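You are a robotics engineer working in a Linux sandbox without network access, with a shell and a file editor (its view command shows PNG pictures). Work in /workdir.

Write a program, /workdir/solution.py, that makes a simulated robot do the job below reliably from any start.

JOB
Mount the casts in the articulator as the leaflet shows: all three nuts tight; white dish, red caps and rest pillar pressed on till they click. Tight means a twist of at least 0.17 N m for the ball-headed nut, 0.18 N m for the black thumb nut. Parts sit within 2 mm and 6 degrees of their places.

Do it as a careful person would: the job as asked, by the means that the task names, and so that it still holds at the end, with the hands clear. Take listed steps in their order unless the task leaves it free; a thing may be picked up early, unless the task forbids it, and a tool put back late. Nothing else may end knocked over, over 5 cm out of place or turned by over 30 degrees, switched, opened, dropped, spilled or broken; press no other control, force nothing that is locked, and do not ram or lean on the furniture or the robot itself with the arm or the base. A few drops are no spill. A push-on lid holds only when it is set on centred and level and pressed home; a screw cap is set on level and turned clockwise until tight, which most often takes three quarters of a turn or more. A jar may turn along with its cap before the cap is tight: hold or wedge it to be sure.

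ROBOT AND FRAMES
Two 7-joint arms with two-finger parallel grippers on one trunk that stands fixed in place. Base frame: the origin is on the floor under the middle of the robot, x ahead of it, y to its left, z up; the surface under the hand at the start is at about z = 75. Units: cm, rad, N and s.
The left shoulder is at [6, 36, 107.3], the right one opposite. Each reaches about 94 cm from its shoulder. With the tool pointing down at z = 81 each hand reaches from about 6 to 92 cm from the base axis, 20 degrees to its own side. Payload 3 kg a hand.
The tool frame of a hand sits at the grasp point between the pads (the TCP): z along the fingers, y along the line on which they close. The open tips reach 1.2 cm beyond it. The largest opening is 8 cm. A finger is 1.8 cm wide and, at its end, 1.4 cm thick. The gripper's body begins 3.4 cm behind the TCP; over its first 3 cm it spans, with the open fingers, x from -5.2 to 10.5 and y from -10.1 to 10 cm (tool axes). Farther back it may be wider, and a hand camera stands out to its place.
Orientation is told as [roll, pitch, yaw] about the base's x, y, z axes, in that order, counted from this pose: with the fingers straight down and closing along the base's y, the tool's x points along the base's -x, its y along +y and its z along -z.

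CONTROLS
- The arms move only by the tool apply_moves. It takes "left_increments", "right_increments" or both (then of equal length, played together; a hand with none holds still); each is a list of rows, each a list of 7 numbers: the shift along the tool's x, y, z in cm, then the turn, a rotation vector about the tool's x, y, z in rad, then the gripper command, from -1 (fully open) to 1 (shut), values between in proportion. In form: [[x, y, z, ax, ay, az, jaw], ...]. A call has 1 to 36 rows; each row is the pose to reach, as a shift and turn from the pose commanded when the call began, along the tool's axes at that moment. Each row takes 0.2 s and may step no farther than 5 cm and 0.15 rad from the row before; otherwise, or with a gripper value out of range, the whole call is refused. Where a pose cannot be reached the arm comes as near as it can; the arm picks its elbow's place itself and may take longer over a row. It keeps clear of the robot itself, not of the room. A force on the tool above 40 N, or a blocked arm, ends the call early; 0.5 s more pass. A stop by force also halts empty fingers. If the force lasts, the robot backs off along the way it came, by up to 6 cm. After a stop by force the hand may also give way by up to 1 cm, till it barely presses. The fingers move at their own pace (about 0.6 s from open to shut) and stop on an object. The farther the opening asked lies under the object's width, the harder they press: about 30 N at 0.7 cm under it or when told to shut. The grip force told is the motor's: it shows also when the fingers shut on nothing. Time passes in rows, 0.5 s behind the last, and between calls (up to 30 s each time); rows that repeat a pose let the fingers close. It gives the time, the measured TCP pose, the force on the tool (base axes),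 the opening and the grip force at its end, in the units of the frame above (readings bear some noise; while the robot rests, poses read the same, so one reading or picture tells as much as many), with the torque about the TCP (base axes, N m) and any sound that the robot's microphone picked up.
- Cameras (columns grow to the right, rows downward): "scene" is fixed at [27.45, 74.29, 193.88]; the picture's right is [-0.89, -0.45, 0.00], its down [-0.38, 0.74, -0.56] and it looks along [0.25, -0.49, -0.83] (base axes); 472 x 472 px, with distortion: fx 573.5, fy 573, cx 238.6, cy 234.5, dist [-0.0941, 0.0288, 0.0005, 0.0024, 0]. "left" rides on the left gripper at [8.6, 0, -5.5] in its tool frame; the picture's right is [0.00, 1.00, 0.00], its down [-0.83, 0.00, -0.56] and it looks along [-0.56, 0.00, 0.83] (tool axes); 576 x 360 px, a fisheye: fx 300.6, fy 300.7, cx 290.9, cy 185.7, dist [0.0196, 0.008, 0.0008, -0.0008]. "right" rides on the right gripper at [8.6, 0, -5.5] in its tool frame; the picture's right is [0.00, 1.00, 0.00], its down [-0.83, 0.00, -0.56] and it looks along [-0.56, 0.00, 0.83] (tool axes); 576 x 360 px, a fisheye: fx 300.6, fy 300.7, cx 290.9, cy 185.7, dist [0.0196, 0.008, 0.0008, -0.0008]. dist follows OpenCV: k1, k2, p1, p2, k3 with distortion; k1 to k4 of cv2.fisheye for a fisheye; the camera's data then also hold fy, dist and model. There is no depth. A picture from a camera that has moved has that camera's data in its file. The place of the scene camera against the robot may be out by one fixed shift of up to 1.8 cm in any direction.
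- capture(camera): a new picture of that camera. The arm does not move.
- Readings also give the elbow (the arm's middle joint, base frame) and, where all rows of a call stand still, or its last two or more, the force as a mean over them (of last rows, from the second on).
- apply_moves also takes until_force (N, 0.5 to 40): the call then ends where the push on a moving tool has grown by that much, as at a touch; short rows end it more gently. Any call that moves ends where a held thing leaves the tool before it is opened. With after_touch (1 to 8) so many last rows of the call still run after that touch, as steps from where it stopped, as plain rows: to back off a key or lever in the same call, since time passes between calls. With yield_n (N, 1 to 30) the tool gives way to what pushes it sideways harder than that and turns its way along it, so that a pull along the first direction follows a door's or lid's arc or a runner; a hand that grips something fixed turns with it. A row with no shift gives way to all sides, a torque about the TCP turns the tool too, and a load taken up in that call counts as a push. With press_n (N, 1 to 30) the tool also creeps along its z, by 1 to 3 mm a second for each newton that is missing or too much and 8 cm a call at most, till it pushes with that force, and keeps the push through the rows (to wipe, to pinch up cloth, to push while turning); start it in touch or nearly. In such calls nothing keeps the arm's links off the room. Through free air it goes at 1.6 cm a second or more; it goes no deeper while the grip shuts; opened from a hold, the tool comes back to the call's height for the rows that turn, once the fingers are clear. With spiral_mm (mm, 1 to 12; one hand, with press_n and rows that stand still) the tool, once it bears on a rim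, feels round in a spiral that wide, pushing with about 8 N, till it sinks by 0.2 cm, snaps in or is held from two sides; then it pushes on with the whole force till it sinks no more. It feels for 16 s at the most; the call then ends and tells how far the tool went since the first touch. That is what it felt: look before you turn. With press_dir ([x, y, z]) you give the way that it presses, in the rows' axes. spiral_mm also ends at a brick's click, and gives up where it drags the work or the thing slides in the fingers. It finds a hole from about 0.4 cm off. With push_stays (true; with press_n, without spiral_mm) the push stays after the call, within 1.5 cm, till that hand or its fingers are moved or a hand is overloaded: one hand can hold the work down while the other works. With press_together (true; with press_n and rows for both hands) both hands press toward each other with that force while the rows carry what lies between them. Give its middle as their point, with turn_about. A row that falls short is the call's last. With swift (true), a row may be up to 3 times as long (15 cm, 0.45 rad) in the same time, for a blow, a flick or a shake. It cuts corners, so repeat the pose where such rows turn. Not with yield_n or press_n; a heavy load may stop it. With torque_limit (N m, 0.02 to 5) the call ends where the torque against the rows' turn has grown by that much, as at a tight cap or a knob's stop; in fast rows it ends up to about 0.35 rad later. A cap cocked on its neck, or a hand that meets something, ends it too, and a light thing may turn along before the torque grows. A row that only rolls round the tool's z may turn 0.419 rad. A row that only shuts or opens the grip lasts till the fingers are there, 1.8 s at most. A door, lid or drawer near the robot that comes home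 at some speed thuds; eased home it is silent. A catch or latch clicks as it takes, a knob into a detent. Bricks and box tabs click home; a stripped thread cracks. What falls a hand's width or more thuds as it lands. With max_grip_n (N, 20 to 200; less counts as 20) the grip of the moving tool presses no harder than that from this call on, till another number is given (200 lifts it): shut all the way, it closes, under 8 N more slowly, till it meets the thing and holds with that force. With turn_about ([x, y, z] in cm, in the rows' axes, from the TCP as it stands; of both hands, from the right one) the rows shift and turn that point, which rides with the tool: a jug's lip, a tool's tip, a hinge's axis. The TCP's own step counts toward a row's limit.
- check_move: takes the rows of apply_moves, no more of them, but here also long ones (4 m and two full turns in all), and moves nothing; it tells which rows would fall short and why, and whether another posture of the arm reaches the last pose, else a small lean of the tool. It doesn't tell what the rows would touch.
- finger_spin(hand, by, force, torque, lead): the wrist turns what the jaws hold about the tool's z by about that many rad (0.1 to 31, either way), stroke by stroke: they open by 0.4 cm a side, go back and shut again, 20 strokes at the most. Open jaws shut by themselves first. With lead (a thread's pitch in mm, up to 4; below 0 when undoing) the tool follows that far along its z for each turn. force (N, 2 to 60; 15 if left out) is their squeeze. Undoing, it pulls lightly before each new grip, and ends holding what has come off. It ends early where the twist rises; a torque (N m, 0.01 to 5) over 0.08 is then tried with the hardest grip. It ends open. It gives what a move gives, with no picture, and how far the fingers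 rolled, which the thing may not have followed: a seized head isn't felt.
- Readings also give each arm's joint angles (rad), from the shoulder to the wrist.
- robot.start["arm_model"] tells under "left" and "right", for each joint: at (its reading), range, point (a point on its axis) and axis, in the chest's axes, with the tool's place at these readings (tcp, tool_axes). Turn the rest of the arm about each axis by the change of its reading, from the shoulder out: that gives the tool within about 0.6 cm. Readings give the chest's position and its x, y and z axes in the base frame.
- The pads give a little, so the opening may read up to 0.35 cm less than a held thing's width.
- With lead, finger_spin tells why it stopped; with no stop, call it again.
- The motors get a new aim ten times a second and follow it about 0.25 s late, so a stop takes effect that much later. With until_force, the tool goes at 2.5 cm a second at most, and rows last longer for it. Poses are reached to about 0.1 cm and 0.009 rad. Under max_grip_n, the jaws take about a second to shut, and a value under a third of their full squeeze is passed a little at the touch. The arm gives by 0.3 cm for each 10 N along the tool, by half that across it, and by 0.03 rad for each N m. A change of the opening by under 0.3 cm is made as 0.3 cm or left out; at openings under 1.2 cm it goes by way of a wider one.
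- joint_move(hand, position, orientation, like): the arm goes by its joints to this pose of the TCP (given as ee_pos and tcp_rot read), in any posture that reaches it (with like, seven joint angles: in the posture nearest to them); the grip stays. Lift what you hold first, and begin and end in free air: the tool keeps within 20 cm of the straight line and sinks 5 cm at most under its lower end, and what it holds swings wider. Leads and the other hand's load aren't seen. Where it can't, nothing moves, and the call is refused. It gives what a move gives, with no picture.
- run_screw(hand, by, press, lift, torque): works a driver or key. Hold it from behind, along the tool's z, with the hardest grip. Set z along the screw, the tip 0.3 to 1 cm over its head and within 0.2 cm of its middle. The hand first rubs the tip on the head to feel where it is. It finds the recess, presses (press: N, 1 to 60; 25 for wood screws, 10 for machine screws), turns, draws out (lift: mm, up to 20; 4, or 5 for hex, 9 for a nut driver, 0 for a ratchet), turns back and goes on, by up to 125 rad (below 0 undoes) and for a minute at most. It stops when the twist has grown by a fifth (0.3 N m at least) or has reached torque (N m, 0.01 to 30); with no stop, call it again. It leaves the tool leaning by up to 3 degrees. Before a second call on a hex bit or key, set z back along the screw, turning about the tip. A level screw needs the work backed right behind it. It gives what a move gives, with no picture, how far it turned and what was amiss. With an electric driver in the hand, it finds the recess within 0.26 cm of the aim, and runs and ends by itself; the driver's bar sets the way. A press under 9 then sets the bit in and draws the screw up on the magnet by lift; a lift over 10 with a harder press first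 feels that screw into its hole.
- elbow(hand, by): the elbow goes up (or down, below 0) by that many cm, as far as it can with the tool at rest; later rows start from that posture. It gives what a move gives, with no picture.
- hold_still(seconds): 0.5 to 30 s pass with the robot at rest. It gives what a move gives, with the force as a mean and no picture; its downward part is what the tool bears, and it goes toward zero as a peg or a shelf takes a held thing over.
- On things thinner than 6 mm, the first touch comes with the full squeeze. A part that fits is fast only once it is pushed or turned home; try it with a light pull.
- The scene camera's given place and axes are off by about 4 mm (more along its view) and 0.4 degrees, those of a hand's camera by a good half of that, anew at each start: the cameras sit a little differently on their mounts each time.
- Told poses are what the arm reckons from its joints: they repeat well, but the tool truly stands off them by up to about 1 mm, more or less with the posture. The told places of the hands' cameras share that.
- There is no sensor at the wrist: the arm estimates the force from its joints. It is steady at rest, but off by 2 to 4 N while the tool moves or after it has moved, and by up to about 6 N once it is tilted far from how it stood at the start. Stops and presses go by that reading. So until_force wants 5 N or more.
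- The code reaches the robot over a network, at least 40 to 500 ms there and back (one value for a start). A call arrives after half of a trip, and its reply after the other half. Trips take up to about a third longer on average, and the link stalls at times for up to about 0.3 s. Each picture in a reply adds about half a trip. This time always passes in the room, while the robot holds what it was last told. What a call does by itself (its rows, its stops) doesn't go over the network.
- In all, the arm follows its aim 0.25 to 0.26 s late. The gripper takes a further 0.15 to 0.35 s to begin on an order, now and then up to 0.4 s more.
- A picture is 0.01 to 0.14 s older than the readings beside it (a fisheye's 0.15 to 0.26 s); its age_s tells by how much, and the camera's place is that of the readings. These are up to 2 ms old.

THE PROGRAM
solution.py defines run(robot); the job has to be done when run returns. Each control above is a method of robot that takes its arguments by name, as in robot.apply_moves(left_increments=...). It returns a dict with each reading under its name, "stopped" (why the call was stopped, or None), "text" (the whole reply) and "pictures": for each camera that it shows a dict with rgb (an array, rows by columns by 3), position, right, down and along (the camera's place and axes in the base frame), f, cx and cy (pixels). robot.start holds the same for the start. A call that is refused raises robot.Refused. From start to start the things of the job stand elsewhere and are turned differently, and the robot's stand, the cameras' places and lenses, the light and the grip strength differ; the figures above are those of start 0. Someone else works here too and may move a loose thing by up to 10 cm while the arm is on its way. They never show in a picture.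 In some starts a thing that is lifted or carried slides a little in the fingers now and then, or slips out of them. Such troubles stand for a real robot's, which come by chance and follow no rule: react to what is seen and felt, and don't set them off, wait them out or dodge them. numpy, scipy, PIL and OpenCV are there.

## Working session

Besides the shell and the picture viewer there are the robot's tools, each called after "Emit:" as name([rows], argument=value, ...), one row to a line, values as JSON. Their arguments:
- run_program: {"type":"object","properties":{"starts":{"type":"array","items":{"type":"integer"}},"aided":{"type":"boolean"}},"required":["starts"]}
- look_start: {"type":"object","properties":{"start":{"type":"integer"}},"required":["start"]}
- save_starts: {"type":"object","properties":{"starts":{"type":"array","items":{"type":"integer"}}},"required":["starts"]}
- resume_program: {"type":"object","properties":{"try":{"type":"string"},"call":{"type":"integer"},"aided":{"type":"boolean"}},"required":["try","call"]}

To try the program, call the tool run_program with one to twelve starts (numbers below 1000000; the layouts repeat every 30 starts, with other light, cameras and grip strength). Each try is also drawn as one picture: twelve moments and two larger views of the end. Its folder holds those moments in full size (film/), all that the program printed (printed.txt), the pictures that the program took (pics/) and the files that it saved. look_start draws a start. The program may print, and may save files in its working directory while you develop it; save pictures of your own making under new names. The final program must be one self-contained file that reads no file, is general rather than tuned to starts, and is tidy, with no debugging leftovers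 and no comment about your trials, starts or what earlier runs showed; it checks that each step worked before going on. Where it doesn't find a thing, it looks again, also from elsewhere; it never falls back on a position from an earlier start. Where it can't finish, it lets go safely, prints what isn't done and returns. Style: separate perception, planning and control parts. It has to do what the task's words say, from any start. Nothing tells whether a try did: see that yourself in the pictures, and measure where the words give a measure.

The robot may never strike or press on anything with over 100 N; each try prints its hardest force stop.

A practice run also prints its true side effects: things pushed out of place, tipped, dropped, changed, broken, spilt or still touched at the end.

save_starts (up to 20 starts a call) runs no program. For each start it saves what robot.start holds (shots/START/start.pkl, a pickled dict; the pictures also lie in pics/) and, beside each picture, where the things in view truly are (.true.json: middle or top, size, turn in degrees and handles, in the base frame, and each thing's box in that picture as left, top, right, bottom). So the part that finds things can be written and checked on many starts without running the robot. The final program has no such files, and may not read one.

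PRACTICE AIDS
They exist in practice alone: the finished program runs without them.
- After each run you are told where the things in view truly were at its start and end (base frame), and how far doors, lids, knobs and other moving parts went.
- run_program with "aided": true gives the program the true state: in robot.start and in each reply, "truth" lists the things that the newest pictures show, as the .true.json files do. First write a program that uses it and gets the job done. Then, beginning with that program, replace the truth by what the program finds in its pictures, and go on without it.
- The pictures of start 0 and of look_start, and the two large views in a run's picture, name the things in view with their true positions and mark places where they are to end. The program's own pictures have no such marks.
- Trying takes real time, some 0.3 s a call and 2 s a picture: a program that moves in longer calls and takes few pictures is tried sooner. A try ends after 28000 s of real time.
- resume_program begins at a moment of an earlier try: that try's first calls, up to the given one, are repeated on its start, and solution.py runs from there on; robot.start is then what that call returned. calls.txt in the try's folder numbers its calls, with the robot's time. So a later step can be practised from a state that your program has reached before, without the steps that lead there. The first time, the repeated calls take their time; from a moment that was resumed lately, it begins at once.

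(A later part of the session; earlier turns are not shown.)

Emit:
resume_program(try="010_start22", call=117, aided=true)

```text
start 22: the program ran to its end; ended at 458 s after 81 calls; force stops 0; side effects: none; picture: runs/011_start22/film.png
truly, at the start (base frame, cm): lower articulator frame middle [54.2, 3.5, 76.5], turned -93.0 degrees; square post middle [60.8, 36.6, 80.2], turned -89.0 degrees; square post middle [60.9, 30.1, 80.2], turned -89.0 degrees; cross brace middle [61.0, 22.1, 77.0], turned -89.0 degrees; blue mounting plate middle [54.5, 48.3, 75.8], turned 87.0 degrees; yellow mounted cast middle [51.2, 27.4, 77.6], turned -89.0 degrees; red wax bite middle [35.5, 33.1, 76.3], turned 171.0 degrees; blue mounted cast middle [36.5, 11.2, 77.5], turned -31.0 degrees; orange mounting plate middle [50.2, 20.0, 77.2], turned -15.0 degrees; upper articulator frame middle [45.0, -15.6, 76.8], turned 113.0 degrees; incisal pin middle [61.0, -35.4, 82.1], turned -93.0 degrees; ball-headed nut middle [31.7, -5.2, 76.4], turned 83.0 degrees; ball-headed nut middle [82.0, -27.4, 76.4], turned -128.0 degrees; black thumb nut middle [38.3, -39.7, 76.2], turned 57.0 degrees; white incisal dish middle [50.9, -45.5, 75.7], turned 177.0 degrees; red joint cap middle [65.9, -15.0, 76.5], turned -164.0 degrees
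truly, at the end (base frame, cm): lower articulator frame middle [54.2, 3.4, 76.5], turned -94.0 degrees; square post middle [60.3, 7.6, 81.0], turned -98.0 degrees; square post middle [59.7, -1.5, 81.0], turned -5.0 degrees; cross brace middle [60.0, 3.0, 84.0], turned -94.0 degrees; blue mounting plate middle [54.5, 48.3, 75.8], turned 87.0 degrees; yellow mounted cast middle [51.2, 27.4, 77.6], turned -89.0 degrees; red wax bite middle [35.5, 33.1, 76.3], turned 171.0 degrees; blue mounted cast middle [36.5, 11.2, 77.5], turned -31.0 degrees; orange mounting plate middle [50.2, 20.0, 77.2], turned -15.0 degrees; upper articulator frame middle [45.0, -15.6, 76.8], turned 113.0 degrees; incisal pin middle [61.0, -35.4, 82.1], turned -93.0 degrees; ball-headed nut middle [60.3, 7.6, 85.8], turned -148.0 degrees; ball-headed nut middle [82.0, -27.4, 76.4], turned -128.0 degrees; black thumb nut middle [38.3, -39.7, 76.2], turned 57.0 degrees; white incisal dish middle [48.3, 3.8, 77.3], turned 157.0 degrees; red joint cap middle [65.9, -15.0, 76.5], turned -164.0 degrees
```

```bash
cd /workdir; cat $(ls -d runs/* | tail -1)/log.txt | cut -c1-420
```

```text
[119 175s] state 4
[119 175s] == ball-headed nut
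[123 184s]   seen 0.66 -0.27 [31.55, -5.09, 74.96] 0.22 [-0.16, 0.11, 0.01]
[123 184s]   move left 4.24 pick lean 0.22 grasp [0.0, 0.0, 1.35] put ([-4.6, 5.6, 10.75], [-0.0, -0.0, 90.0])
[125 189s]   down None [0.05, -0.03, 0.01] [2.4, 1.1, 2.5]
[126 191s]   grip None 2.38 43.8 [2.7, 0.7, 1.2] [0.06, -0.02, -0.02]
[129 202s]   off [-0.07, 0.04, -0.03]
[129 203s]   frame 0.66 0.73 [-0.12, 0.07, 0.05] [-0.08, 0.02, -0.41]
[129 203s]   hand 0.58 1.18 [0.07, 0.01, -0.01] [-0.02, 0.56, 0.0] 2.38
[129 203s]    truth ball-headed nut [60.2, 7.7, 90.8] [89.4, 92.3] -133.0 0 [-4.52, 5.36, 15.95]
[131 206s]   off [-0.01, 0.04, 0.04]
[131 206s]   frame 0.57 0.71 [0.07, -0.06, 0.06] [-0.08, 0.02, 0.03]
[131 206s]   hand 0.54 1.44 [0.08, 0.01, -0.01] [-0.03, -0.69, -0.0] 2.38
[131 206s]    truth ball-headed nut [60.4, 7.8, 87.2] [85.7, 88.6] -133.0 0 [-4.66, 5.61, 12.34]
[132 208s]   off [-0.04, 0.05, -0.01]
[134 213s]   probe 1 -0.3 [-4.59, 5.35, 10.23]
[137 221s]   probe 1 -0.2 [-4.59, 5.38, 10.25]
[140 229s]   probe 1 -0.1 [-4.6, 5.51, 10.24]
[143 237s]   probe 1 0 [-4.61, 5.59, 10.26]
[146 245s]   probe 1 0.1 [-4.6, 5.71, 10.24]
[149 253s]   probe 1 0.2 [-4.6, 5.76, 10.26]
[152 262s]   probe 1 0.3 [-4.61, 5.87, 10.24]
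[155 271s]   probe 0 -0.3 [-4.78, 5.58, 10.24]
[158 279s]   probe 0 -0.2 [-4.81, 5.58, 10.25]
[161 288s]   probe 0 -0.1 [-4.7, 5.64, 10.26]
[164 297s]   probe 0 0 [-4.69, 5.6, 10.25]
[167 305s]   probe 0 0.1 [-4.55, 5.62, 10.27]
[170 313s]   probe 0 0.2 [-4.52, 5.62, 10.27]
[173 320s]   probe 0 0.3 [-4.34, 5.6, 10.28]
[176 328s]   insert True ([-4.4, 5.61, 10.27], [-0.9, 0.2, 179.6]) [0.5, -0.7, 0.6]
[177 332s]   turn None ([-4.43, 5.59, 10.25], [-0.8, -0.3, 145.1]) [0.6, -1.1, 4.3] [0.12, 0.17, -0.04] []
[178 336s]   turn None ([-4.43, 5.57, 10.24], [-1.1, -0.6, 111.0]) [-0.8, -0.8, 4.1] [0.14, 0.23, 0.06] []
[179 340s]   turn None ([-4.41, 5.57, 10.23], [-1.1, -0.4, 76.5]) [-0.2, -0.5, 4.3] [-0.11, 0.3, -0.05] []
[180 341s]    truth ball-headed nut [60.4, 7.5, 86.5] [85.1, 88.0] 119.0 0 [-4.36, 5.63, 11.64]
[181 380s]   spin ([-4.5, 5.53, 10.09], [-1.0, -0.4, 75.7]) 3.8 [-0.1, -1.0, -0.9] None ['fingers rolled: 6.301', 'strokes: 4']
[182 382s]    truth ball-headed nut [60.3, 7.6, 86.4] [85.0, 87.9] 118.0 0 [-4.46, 5.53, 11.54]
[183 418s]   spin ([-4.48, 5.52, 10.05], [-1.5, -0.2, 74.6]) 3.8 [0.7, -1.5, -0.3] None ['fingers rolled: 6.301', 'strokes: 4']
[184 419s]    truth ball-headed nut [60.3, 7.6, 86.3] [84.8, 87.7] 117.0 0 [-4.46, 5.53, 11.44]
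[185 463s]   spin ([-4.49, 5.52, 10.02], [-1.6, 0.1, 73.6]) 3.8 [0.1, -1.2, 0.4] None ['fingers rolled: 6.301', 'strokes: 4']
[186 465s]    truth ball-headed nut [60.3, 7.6, 86.2] [84.7, 87.6] 116.0 0 [-4.46, 5.53, 11.34]
[187 505s]   spin ([-4.54, 5.58, 10.07], [-2.0, 0.2, 72.5]) 3.8 [0.3, -0.6, 0.4] None ['fingers rolled: 6.301', 'strokes: 4']
[188 507s]    truth ball-headed nut [60.3, 7.6, 86.0] [84.6, 87.5] 118.0 0 [-4.46, 5.53, 11.14]
[189 547s]   spin ([-4.59, 5.61, 10.02], [-1.9, 0.5, 71.3]) 3.8 [1.2, -0.8, -0.1] None ['fingers rolled: 6.301', 'strokes: 4']
[190 548s]    truth ball-headed nut [60.3, 7.6, 85.9] [84.5, 87.4] 115.0 0 [-4.46, 5.53, 11.04]
[191 589s]   spin ([-4.5, 5.62, 10.02], [-1.8, 0.3, 15.9]) 3.76 [0.6, -1.1, 0.0] the twist at the wrist rose to the torque asked for ['fingers rolled: 4.992', 'strokes: 4', 'stopped: the twist at the wrist rose to the torque asked for']
[192 591s]    truth ball-headed nut [60.3, 7.6, 85.8] [84.4, 87.3] -148.0 0 [-4.46, 5.54, 10.94]
[193 592s]   open 3.37 [0.6, -1.1, -0.1] ([-4.5, 5.62, 10.03], [-1.8, 0.3, 15.9]) []
[198 599s]   frame 0.61 0.92 [0.14, -0.1, -0.02] [0.17, 0.03, -0.21]
[198 599s]   result 0.66 -0.17 ([-4.61, 5.64, 9.49], [-0.0, 2.7, -180.0])
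[198 599s]    truth ball-headed nut [60.3, 7.6, 85.8] [84.4, 87.3] -148.0 0 [-4.62, 5.65, 10.94]
[198 599s] state 5
```

```bash
cd /workdir && ls -la . src dev runs | head -100 && wc -l src/* dev/*.py
```

```text
.:
total 124
drwxr-xr-x 10 agent agent  4096 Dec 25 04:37 .
drwxr-xr-x 22 root  root   4096 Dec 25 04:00 ..
drwxr-xr-x  2 agent agent  4096 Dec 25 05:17 __pycache__
drwxr-xr-x  2 agent agent  4096 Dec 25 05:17 dev
drwxr-xr-x  2 agent agent  4096 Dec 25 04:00 pics
drwxr-xr-x 17 agent agent  4096 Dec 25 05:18 runs
drwxr-xr-x 32 agent agent  4096 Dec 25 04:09 shots
-rw-r--r--  1 agent agent 78247 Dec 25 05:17 solution.py
drwxr-xr-x  2 agent agent  4096 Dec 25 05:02 src
drwxr-xr-x  3 agent agent  4096 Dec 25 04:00 start0
drwxr-xr-x  2 agent agent  4096 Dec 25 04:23 view

dev:
total 108
drwxr-xr-x  2 agent agent  4096 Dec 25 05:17 .
drwxr-xr-x 10 agent agent  4096 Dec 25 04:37 ..
-rw-r--r--  1 agent agent  2916 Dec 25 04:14 base.py
-rwxr-xr-x  1 agent agent   203 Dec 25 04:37 build.sh
-rw-r--r--  1 agent agent  3131 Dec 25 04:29 cam.py
-rw-r--r--  1 agent agent   442 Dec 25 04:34 err_left.pkl
-rw-r--r--  1 agent agent   816 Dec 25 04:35 errs.pkl
-rw-r--r--  1 agent agent  1377 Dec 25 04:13 leaf.py
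-rw-r--r--  1 agent agent  7417 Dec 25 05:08 lib.py
-rw-r--r--  1 agent agent  1575 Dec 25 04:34 meas1.py
-rw-r--r--  1 agent agent  2598 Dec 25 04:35 meas2.py
-rw-r--r--  1 agent agent  3676 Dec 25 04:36 meas3.py
-rw-r--r--  1 agent agent  2610 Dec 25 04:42 meas4.py
-rw-r--r--  1 agent agent  1926 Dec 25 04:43 meas5.py
-rw-r--r--  1 agent agent   837 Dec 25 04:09 mont.py
-rw-r--r--  1 agent agent   930 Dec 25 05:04 recorder.py
-rw-r--r--  1 agent agent    39 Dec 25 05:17 resume.txt
-rw-r--r--  1 agent agent   490 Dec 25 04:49 t1.py
-rw-r--r--  1 agent agent  1978 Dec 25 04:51 t2.py
-rw-r--r--  1 agent agent   580 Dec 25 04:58 t3.py
-rw-r--r--  1 agent agent  1309 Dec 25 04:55 t4.py
-rw-r--r--  1 agent agent   717 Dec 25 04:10 truth.py
-rw-r--r--  1 agent agent 11031 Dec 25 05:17 x_phys.py
-rw-r--r--  1 agent agent   573 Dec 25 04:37 x_survey.py

runs:
total 68
drwxr-xr-x 17 agent agent 4096 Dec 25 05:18 .
drwxr-xr-x 10 agent agent 4096 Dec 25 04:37 ..
drwxr-xr-x  3 agent agent 4096 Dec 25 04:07 002_start1
drwxr-xr-x  4 agent agent 4096 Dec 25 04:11 004_start1
drwxr-xr-x  4 agent agent 4096 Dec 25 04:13 005_start1
drwxr-xr-x  4 agent agent 4096 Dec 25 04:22 006_start12
drwxr-xr-x  4 agent agent 4096 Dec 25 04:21 006_start3
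drwxr-xr-x  4 agent agent 4096 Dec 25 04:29 007_start1
drwxr-xr-x  4 agent agent 4096 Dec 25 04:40 008_start30
drwxr-xr-x  4 agent agent 4096 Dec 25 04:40 008_start31
drwxr-xr-x  4 agent agent 4096 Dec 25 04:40 008_start32
drwxr-xr-x  4 agent agent 4096 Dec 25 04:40 008_start33
drwxr-xr-x  4 agent agent 4096 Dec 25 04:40 008_start34
drwxr-xr-x  4 agent agent 4096 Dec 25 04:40 008_start35
drwxr-xr-x  4 agent agent 4096 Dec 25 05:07 009_start22
drwxr-xr-x  4 agent agent 4096 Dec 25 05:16 010_start22
drwxr-xr-x  4 agent agent 4096 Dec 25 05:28 011_start22

src:
total 92
drwxr-xr-x  2 agent agent  4096 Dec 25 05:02 .
drwxr-xr-x 10 agent agent  4096 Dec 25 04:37 ..
-rw-r--r--  1 agent agent   410 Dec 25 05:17 00_head.py
-rw-r--r--  1 agent agent 10631 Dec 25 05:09 10_geometry.py
-rw-r--r--  1 agent agent  8621 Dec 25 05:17 20_parts.py
-rw-r--r--  1 agent agent 12751 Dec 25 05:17 30_camera.py
-rw-r--r--  1 agent agent 12258 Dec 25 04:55 40_survey.py
-rw-r--r--  1 agent agent  7960 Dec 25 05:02 50_kinematics.py
-rw-r--r--  1 agent agent  9523 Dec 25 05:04 55_plan.py
-rw-r--r--  1 agent agent  4132 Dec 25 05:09 60_arm.py
    13 src/00_head.py
   272 src/10_geometry.py
   169 src/20_parts.py
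   254 src/30_camera.py
   245 src/40_survey.py
   137 src/50_kinematics.py
   196 src/55_plan.py
    99 src/60_arm.py
    52 dev/base.py
    46 dev/cam.py
    22 dev/leaf.py
    95 dev/lib.py
    22 dev/meas1.py
    33 dev/meas2.py
    49 dev/meas3.py
    34 dev/meas4.py
    28 dev/meas5.py
    10 dev/mont.py
    24 dev/recorder.py
    10 dev/t1.py
    25 dev/t2.py
     7 dev/t3.py
    17 dev/t4.py
    14 dev/truth.py
   126 dev/x_phys.py
    15 dev/x_survey.py
  2014 total
```

```bash
cd /workdir && cat src/00_head.py src/10_geometry.py src/20_parts.py
```

```text
"""Mounts two dental casts in an articulator, in the twelve steps of its leaflet."""

import itertools
from dataclasses import dataclass, field
from functools import cached_property, lru_cache

import cv2
import numpy as np
from scipy import ndimage
from scipy.interpolate import CubicSpline
from scipy.linalg import block_diag
from scipy.spatial import ConvexHull
from scipy.spatial.transform import Rotation


# =============================================================================
# Geometry. Lengths are in cm; a pose is a 4 x 4 matrix.
# =============================================================================

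UP = np.array([0.0, 0.0, 1.0])
DOWN = np.diag([-1.0, 1.0, -1.0])       # tool axes with the fingers straight down
DEG = np.pi / 180


def unit(v):
    v = np.asarray(v, float)
    return v / (np.linalg.norm(v, axis=-1, keepdims=True) + 1e-12)


def turn(vector):
    return Rotation.from_rotvec(np.asarray(vector, float)).as_matrix()


def turn_of(matrix):
    return Rotation.from_matrix(matrix[:3, :3]).as_rotvec()


def about_z(angle):
    c, s = np.cos(angle), np.sin(angle)
    return np.array([[c, -s, 0], [s, c, 0], [0, 0, 1.0]])


def about_y(angle):
    c, s = np.cos(angle), np.sin(angle)
    return np.array([[c, 0, s], [0, 1.0, 0], [-s, 0, c]])


def pose_at(position, axes=None):
    pose = np.eye(4)
    pose[:3, 3] = position
    if axes is not None:
        pose[:3, :3] = axes
    return pose


def inverse(pose):
    return pose_at(-pose[:3, :3].T @ pose[:3, 3], pose[:3, :3].T)


def apply(pose, points):
    return np.asarray(points, float) @ pose[:3, :3].T + pose[:3, 3]


def shifted(pose, shift):
    return pose_at(pose[:3, 3] + shift, pose[:3, :3])


def turned_about(pose, axes, point):
    """The pose after the rotation `axes` about a point of the room."""
    return pose_at(point + axes @ (pose[:3, 3] - point), axes @ pose[:3, :3])


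def turn_between(a, b):
    """The shortest rotation that takes direction a to direction b."""
    axis = np.cross(a, b)
    sine = np.linalg.norm(axis)
    if sine < 1e-9:
        return np.eye(3) if np.dot(a, b) > 0 else turn(np.pi * unit(np.cross(a, [0.6, 0.7, 0.1])))
    return turn(axis / sine * np.arctan2(sine, np.dot(a, b)))


def wrap(angle, period=2 * np.pi):
    return (angle + period / 2) % period - period / 2


def yaw_of(pose):
    return np.arctan2(pose[1, 0] - pose[0, 1], pose[0, 0] + pose[1, 1])


def tilt_of(pose):
    return np.arccos(np.clip(pose[2, 2], -1, 1))


def gap_between(a, b):
    """Distance and angle between two poses."""
    return np.linalg.norm(a[:3, 3] - b[:3, 3]), np.linalg.norm(turn_of(a[:3, :3].T @ b[:3, :3]))


def blend(a, b, share):
    spin = turn_of(a[:3, :3].T @ b[:3, :3])
    return pose_at(a[:3, 3] + share * (b[:3, 3] - a[:3, 3]), a[:3, :3] @ turn(share * spin))


def tool_pose(position, yaw=0.0, pitch=0.0):
    """A tool that points down; with a pitch above 0 its camera side is raised."""
    return pose_at(position, about_z(yaw) @ about_y(pitch) @ DOWN)


def rectangle(half_x, half_y, x=0.0, y=0.0):
    return np.array([[-1, -1], [1, -1], [1, 1], [-1, 1]]) * [half_x, half_y] + [x, y]


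def circle(radius, x=0.0, y=0.0, sides=24):
    angle = np.arange(sides) * 2 * np.pi / sides
    return radius * np.stack([np.cos(angle), np.sin(angle)], 1) + [x, y]


def mirrored(half):
    """A whole outline from its half at x > 0."""
    half = np.asarray(half, float)
    return np.vstack([half, half[::-1] * [-1, 1]])


def at_height(outline, z):
    return np.column_stack([outline, np.full(len(outline), z)])


class Solids:
    """A union of convex bodies, each given by its corner points."""

    def __init__(self, bodies):
        planes = [np.unique(ConvexHull(b).equations.round(5), axis=0) for b in bodies]
        self.planes = np.vstack(planes).astype(np.float32)
        self.first = np.cumsum([0] + [len(p) for p in planes[:-1]])

    def _heights(self, points):
        return np.asarray(points, np.float32) @ self.planes[:, :3].T + self.planes[:, 3]

    def distance(self, points):
        """Never more than the true distance of each point; below 0 inside."""
        return np.maximum.reduceat(self._heights(points), self.first, axis=1).min(1)

    def hide(self, points, eye, shrink=0.02):
        """Which of the points a body hides from the eye."""
        near, far = self._heights(points) + shrink, self._heights(eye) + shrink
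        with np.errstate(divide='ignore', invalid='ignore'):
            cut = near / (near - far)
        enter = np.maximum.reduceat(np.where(near > 0, np.where(far > 0, 2, cut), 0), self.first, axis=1)
        leave = np.minimum.reduceat(np.where((near <= 0) & (far > 0), cut, 1), self.first, axis=1)
        return (enter < leave).any(1)


class Shape:
    """A part's form: convex bodies, and sample points on the edges that a picture shows of it."""

    def __init__(self, spacing=0.2):
        self.spacing = spacing
        self.bodies, self.flanks, self.balls = [], [], []
        self.points, self.tangents = np.zeros((0, 3)), np.zeros((0, 3))

    def _sample(self, points, tangents):
        self.points = np.vstack([self.points, points])
        self.tangents = np.vstack([self.tangents, unit(np.broadcast_to(tangents, np.shape(points)))])

    def _steps(self, length, margin=0.0):
        count = max(1, int((length - 2 * margin) / self.spacing + 0.377))
        return (margin + (np.arange(count) + 0.5) / count * (length - 2 * margin)) / length

    def line(self, a, b):
        a, b = np.asarray(a, float), np.asarray(b, float)
        length = np.linalg.norm(b - a)
        self._sample(a + self._steps(length, min(0.06, length / 4))[:, None] * (b - a), b - a)
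        return self

    def loop(self, outline, z):
        corners = at_height(outline, z)
        for a, b in zip(corners, np.roll(corners, -1, 0)):
            self.line(a, b)
        return self

    def curve(self, outline, z):
        corners = at_height(outline, z)
        self._sample(corners[1:-1], corners[2:] - corners[:-2])
        return self

    def ring(self, radius, z, x=0.0, y=0.0):
        angle = 2 * np.pi * self._steps(2 * np.pi * radius)
        out = np.stack([np.cos(angle), np.sin(angle), 0 * angle], 1)
        self._sample(radius * out + [x, y, z], np.cross(UP, out))
        return self

    def body(self, outline, low, high, top=None):
        self.bodies.append(np.vstack([at_height(outline, low), at_height(outline if top is None else top, high)]))
        return self

    def prism(self, outline, low, high, top=None):
        """A convex body with all its edges; `top` is the upper outline where it tapers."""
        top = outline if top is None else top
        for a, b in zip(at_height(outline, low), at_height(top, high)):
            self.line(a, b)
        return self.body(outline, low, high, top).loop(outline, low).loop(top, high)

    def round(self, radius, low, high, x=0.0, y=0.0, top=None, rims=(True, True)):
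        """A cylinder or, with the upper radius `top`, a cone."""
        top = radius if top is None else top
        for drawn, r, z in zip(rims, (radius, top), (low, high)):
            if drawn:
                self.ring(r, z, x, y)
        for share in self._steps(high - low, min(0.05, (high - low) / 4)):
            self.flanks.append([x, y, low + share * (high - low), radius + share * (top - radius),
                                (top - radius) / (high - low)])
        return self.body(circle(radius, x, y), low, high, circle(top, x, y))

    def ball(self, radius, z):
        self.balls.append((np.array([0, 0, z]), radius))
        rings = [at_height(circle(radius * np.cos(a), sides=10), z + radius * np.sin(a))
                 for a in np.radians([-75, -45, -15, 15, 45, 75])]
        self.bodies.append(np.vstack(rings))
        return self

    def add(self, other, pose):
        """Takes in another shape that stands upright at this pose."""
        self._sample(apply(pose, other.points), other.tangents @ pose[:3, :3].T)
        self.bodies += [apply(pose, body) for body in other.bodies]
        self.flanks += [[*apply(pose, flank[:3]), *flank[3:]] for flank in other.flanks]
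        self.balls += [(apply(pose, centre), radius) for centre, radius in other.balls]
        return self

    @cached_property
    def solids(self):
        return Solids(self.bodies)

    @cached_property
    def corners(self):
        return np.vstack(self.bodies)

    @cached_property
    def middle(self):
        return (self.corners.min(0) + self.corners.max(0)) / 2

    @cached_property
    def radius(self):
        return np.linalg.norm(self.corners - self.middle, axis=1).max()

    @cached_property
    def filling(self):
        """Points spread evenly through the bodies."""
        low, high = self.corners.min(0), self.corners.max(0)
        points = np.random.default_rng(0).uniform(low, high, (6000, 3))
        return points[self.solids.distance(points) < 0]

    @cached_property
    def skin(self):
        """Points on the surface, about 0.4 cm apart."""
        low, high = self.corners.min(0) + 0.01, self.corners.max(0) - 0.01
        grid = np.stack(np.meshgrid(*(np.linspace(a, b, int((b - a) / 0.1) + 2) for a, b in zip(low, high))), -1).reshape(-1, 3)
        depth = np.concatenate([self.solids.distance(chunk) for chunk in np.array_split(grid, len(grid) // 20000 + 1)])
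        outer = grid[(depth < 0) & (depth > -0.11)][np.argsort(-depth[(depth < 0) & (depth > -0.11)])]
        points = np.vstack([self.corners, outer])
        return points[np.unique(np.floor(points / 0.45), axis=0, return_index=True)[1]]

    @cached_property
    def centroid(self):
        hulls = [ConvexHull(body) for body in self.bodies]
        return np.average([hull.points[hull.vertices].mean(0) for hull in hulls], 0, [hull.volume for hull in hulls])

    def edges_from(self, eye):
        """Points and tangents of all sharp edges and of the round bodies' outlines as seen from the eye."""
        points, tangents = [self.points], [self.tangents]
        if self.flanks:
            x, y, z, radius, slope = np.array(self.flanks).T
            bearing = np.arctan2(eye[1] - y, eye[0] - x)
            cosine = (radius + slope * (eye[2] - z)) / (np.hypot(eye[0] - x, eye[1] - y) + 1e-9)
            real = np.abs(cosine) < 0.98
            for side in (-1, 1):
                angle = bearing + side * np.arccos(np.clip(cosine, -1, 1))
                c, s = np.cos(angle), np.sin(angle)
                points.append(np.stack([x + radius * c, y + radius * s, z], 1)[real])
                tangents.append(unit(np.stack([slope * c, slope * s, 1 + 0 * c], 1))[real])
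        for centre, radius in self.balls:
            view, share = unit(eye - centre), radius / np.linalg.norm(eye - centre)
            out = at_height(circle(1.0, sides=20), 0) @ turn_between(UP, view).T
            points.append(centre + radius * (share * view + np.sqrt(1 - share ** 2) * out))
            tangents.append(np.cross(view, out))
        return np.vstack(points), np.vstack(tangents)


# =============================================================================
# The parts. Each has its origin in the middle of its underside, as mounted:
# z up, y toward the articulator's hinge.
# =============================================================================

HINGE_X, HINGE_Y, NOSE_Y = 4.6, 5.6, -6.2
CAST_BASE = mirrored([(0.6, -3.15), (1.6, -2.75), (2.52, -1.72), (2.9, -0.15), (2.9, 2.2), (2.5, 2.55)])
ARCH = [(0.0, -1.82), (0.85, -1.56), (1.48, -0.93), (1.89, -0.12), (2.12, 0.75), (2.23, 1.64), (2.26, 2.54)]


def arch(offset, count):
    """Points of the dental arch's middle line, moved outward by the offset."""
    knots = np.vstack([np.array(ARCH[:0:-1]) * [-1, 1], ARCH])
    line = CubicSpline(np.linspace(0, 1, len(knots)), knots)
    share = np.linspace(0, 1, count)
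    return line(share) + offset * unit(line(share, 1))[:, ::-1] * [1, -1]


def with_arch(shape, inner, outer, low, high):
    inside, outside = arch(inner, 9), arch(outer, 9)
    for k in range(8):
        shape.body(np.vstack([inside[k:k + 2], outside[k:k + 2]]), low, high)
    return shape


def with_key(shape, low, half=0.7):
    return shape.prism(rectangle(half, half), low, low + 0.62, rectangle(0.54, 0.54))


def lower_frame():
    half = [(1.8, -7.78), (3.3, -1.0), (3.3, 3.92), (5.8, 3.92), (6.22, 4.1), (6.4, 4.52), (6.4, 6.71),
            (6.22, 7.13), (5.8, 7.31)]
    shape = Shape().loop(mirrored(half), 0.3).loop(mirrored(half), 1.5)
    shape.body(mirrored(half[:3]), 0.0, 1.5).body(mirrored(half[3:]), 0.0, 1.5)
    for x in (-HINGE_X, HINGE_X):
        shape.prism(rectangle(1.2, 1.2, x, HINGE_Y), 1.5, 3.1).loop(rectangle(0.62, 0.62, x, HINGE_Y), 3.1)
    return shape.prism(rectangle(0.65, 0.65), 1.5, 2.2, rectangle(0.545, 0.545)).round(0.42, 1.5, 2.2, 0, NOSE_Y)


def upper_frame():
    half = [(1.51, -7.4), (1.51, 4.27), (5.9, 4.27), (5.9, 6.9)]
    shape = Shape().loop(mirrored(half), 0.0).loop(mirrored(half), 1.0).loop(rectangle(0.75, 0.75), 1.0)
    shape.body(mirrored(half[:2]), 0.0, 1.0).body(mirrored(half[2:]), 0.0, 1.0)
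    for x in (-HINGE_X, HINGE_X):
        shape.round(0.845, 1.0, 1.45, x, HINGE_Y).ring(0.6, 1.45, x, HINGE_Y)
    return shape.round(0.8, 1.0, 2.0, 0, NOSE_Y).ring(0.37, 2.0, 0, NOSE_Y).round(0.4, 1.0, 1.66, 0, HINGE_Y)


def wax_bite():
    shape = with_arch(Shape(), -0.683, 0.683, 0.0, 1.1)
    for side in (-1, 1):
        wall = arch(side * 0.683, 49)
        shape.curve(wall, 0.0).curve(wall, 1.1).curve(arch(side * 0.477, 49), 1.1)
        for end in wall[[0, -1]]:
            shape.line([*end, 0.0], [*end, 1.1])
    return shape


def yellow_cast():
    shape = Shape().round(2.5, 0.0, 1.27, rims=(True, False)).prism(CAST_BASE, 1.27, 2.11)
    return with_arch(shape, -0.5, 0.5, 2.11, 3.7)


def blue_cast():
    shape = with_key(Shape().prism(CAST_BASE, 1.58, 2.43).round(2.5, 2.43, 3.75), 3.75, 0.72)
    return with_arch(shape, -0.5, 0.5, 0.0, 1.58)


@dataclass(frozen=True)
class Grip:
    """Where the pads may hold a part: the point between them, and the ways they close (none: all round)."""
    point: tuple
    width: float
    bearings: tuple = ()


@dataclass(frozen=True, eq=False)
class Kind:
    name: str
    shape: Shape
    colours: tuple
    grips: tuple
    symmetry: int = 1           # equal positions in a turn about z; 0 for a round part
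    reversible: bool = False    # fits either way up
    slender: bool = False       # stands only in a holder

    @cached_property
    def rests(self):
        """The poses in which the part lies stable on the level z = 0, the upright one first."""
        corners, weight = self.shape.corners, self.shape.centroid
        hull, found = ConvexHull(corners), [pose_at([0, 0, 0])]
        for plane in np.unique(hull.equations.round(3), axis=0):
            axes = turn_between(unit(plane[:3]), -UP)
            points = (corners - weight) @ axes.T
            height = -points[:, 2].min()
            margin = -ConvexHull(points[points[:, 2] < 0.03 - height, :2], qhull_options='QJ').equations[:, 2].max()
            if margin > 0.04 * height and not any(self.alike(axes[2], rest[2, :3]) for rest in found):
                found.append(pose_at(UP * height - axes @ weight, axes))
        return found

    def alike(self, a, b):
        """Whether two directions in the part's axes are the same, but for its symmetry."""
        if self.reversible:
            a, b = (v * [1, -1, -1] if v[2] < 0 else v for v in (a, b))
        twist = wrap(np.arctan2(a[1], a[0]) - np.arctan2(b[1], b[0]), 2 * np.pi / self.symmetry) if self.symmetry else 0
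        return np.hypot(np.arccos(np.clip(a[2], -1, 1)) - np.arccos(np.clip(b[2], -1, 1)),
                        twist * np.hypot(a[0], a[1])) < 12 * DEG


ACROSS, LENGTHWISE = (0.0, np.pi), (np.pi / 2, -np.pi / 2)

LOWER = Kind('lower frame', lower_frame(), ('dark',), (Grip((0, 1.6, 1.0), 6.6, ACROSS),))
DISH = Kind('white dish', Shape(0.12).round(1.4, 0, 1.4).ring(1.24, 1.4), ('white',), (Grip((0, 0, 0.8), 2.8),), 0)
POST = Kind('post', Shape().prism(rectangle(0.57, 0.57), 0, 1.4).prism(rectangle(0.8, 0.8), 1.4, 6.9)
            .round(0.39, 6.9, 8.6), ('metal', 'white'), (Grip((0, 0, 6.0), 1.6, ACROSS + LENGTHWISE),), 4, slender=True)
BRACE = Kind('brace', Shape().prism(rectangle(5.83, 1.0), 0, 0.78).ring(0.545, 0.78, HINGE_X).ring(0.545, 0.78, -HINGE_X),
             ('dark',), (Grip((0, 0, 0.4), 2.0, LENGTHWISE),), 2, reversible=True)
NUT = Kind('ball-headed nut', Shape(0.12).round(1.22, 0, 1.02).round(0.29, 1.02, 2.0, rims=(True, False)).ball(0.526, 2.357),
           ('brass',), (Grip((0, 0, 0.55), 2.44),), 0)
BLUE_PLATE = Kind('blue plate', with_key(Shape().round(2.6, 0, 1.0), 1.0), ('blue',), (Grip((0, 0, 0.55), 5.2),), 4)
YELLOW_CAST = Kind('yellow cast', yellow_cast(), ('yellow',), (Grip((0, 0.7, 1.7), 5.8, ACROSS),))
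WAX = Kind('wax bite', wax_bite(), ('red',), (Grip((0, 1.4, 0.6), 5.8, ACROSS),))
BLUE_CAST = Kind('blue cast', blue_cast(), ('white', 'teal'), (Grip((0, 0.7, 2.1), 5.8, ACROSS), Grip((0, 0, 3.2), 5.0)))
ORANGE_PLATE = Kind('orange plate', with_key(Shape().round(2.6, 0, 1.0), 1.0).round(0.29, 1.62, 2.85), ('orange',),
                    (Grip((0, 0, 0.55), 5.2),), 4)
UPPER = Kind('upper frame', upper_frame(), ('metal', 'white'), (Grip((0, 1.9, 0.55), 3.0, ACROSS),))
PIN = Kind('pin', Shape(0.15).round(0.33, 0, 11.1, rims=(False, False)).round(0.68, 11.1, 12.5), ('dark', 'metal'),
           (Grip((0, 0, 11.8), 1.36),), 0, slender=True)
THUMB_NUT = Kind('thumb nut', Shape(0.12).round(1.475, 0, 1.28).ring(0.31, 1.28), ('dark',), (Grip((0, 0, 0.7), 2.95),), 0,
                 reversible=True)
CAP = Kind('red cap', Shape(0.12).round(1.12, 0, 1.09, rims=(True, False)).round(1.12, 1.09, 1.4, top=0.91, rims=(False, True))
           .ring(0.88, 0), ('red',), (Grip((0, 0, 0.65), 2.25),), 0)
PILLAR = Kind('rest pillar', Shape(0.12).round(0.68, 0, 3.0).round(0.7, 3.0, 3.55, rims=(False, False))
              .round(0.7, 3.55, 3.9, top=0.49, rims=(False, True)).ring(0.5, 0), ('metal', 'white', 'dark'),
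              (Grip((0, 0, 2.9), 1.38), Grip((0, 0, 2.2), 1.38)), 0)


# The robot's hand, in the tool's axes.

PALM_ROWS = 12          # rows of a hand camera's picture that its own palm fills


def finger_bodies(opening):
    """The fingers as convex bodies."""
    bodies = []
    for side in (-1, 1):
        def band(inner, outer, half_x):
            return rectangle(half_x, (outer - inner) / 2, 0, side * (opening + inner + outer) / 2)
        pad, wrist = band(0, 1.5, 0.9), band(1.2, 3.2, 1.1)
        for (lower, low), (upper, high) in (((pad, 1.22), (pad, -0.55)), ((band(0.8, 1.6, 0.92), -0.3), (wrist, -2.3)),
                                            ((wrist, -2.3), (wrist, -3.6))):
            bodies.append(np.vstack([at_height(lower, low), at_height(upper, high)]))
    return bodies


@lru_cache(16)
def finger_marks(opening):
    """Those edges of the pads that the hand's own camera sees well."""
    shape = Shape(0.1).body(rectangle(0.1, 0.1), -9.0, -8.9)
    x, near, far = 0.735, -0.566, 1.14
    for a, b in (((x, 0.1, near), (x, 1.076, near)), ((x, 0.1, far), (x, 1.566, far)), ((x, 1.076, near), (x, 1.076, far)),
                 ((-x, 0.1, near), (-x, 0.876, near)), ((x, 1.566, far), (x, 1.566, 0)),
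                 ((-x, -0.02, near), (-x, -0.02, 0.034)), ((-x, -0.02, far), (-x, -0.02, 0.64)),
                 ((-x, -0.02, far), (-0.25, -0.02, far)), ((0.25, -0.02, far), (x, -0.02, far))):
        for side in (-1, 1):
            shape.line(*((np.array(p) + [0, opening / 2, 0]) * [1, side, 1] for p in (a, b)))
    return shape
```

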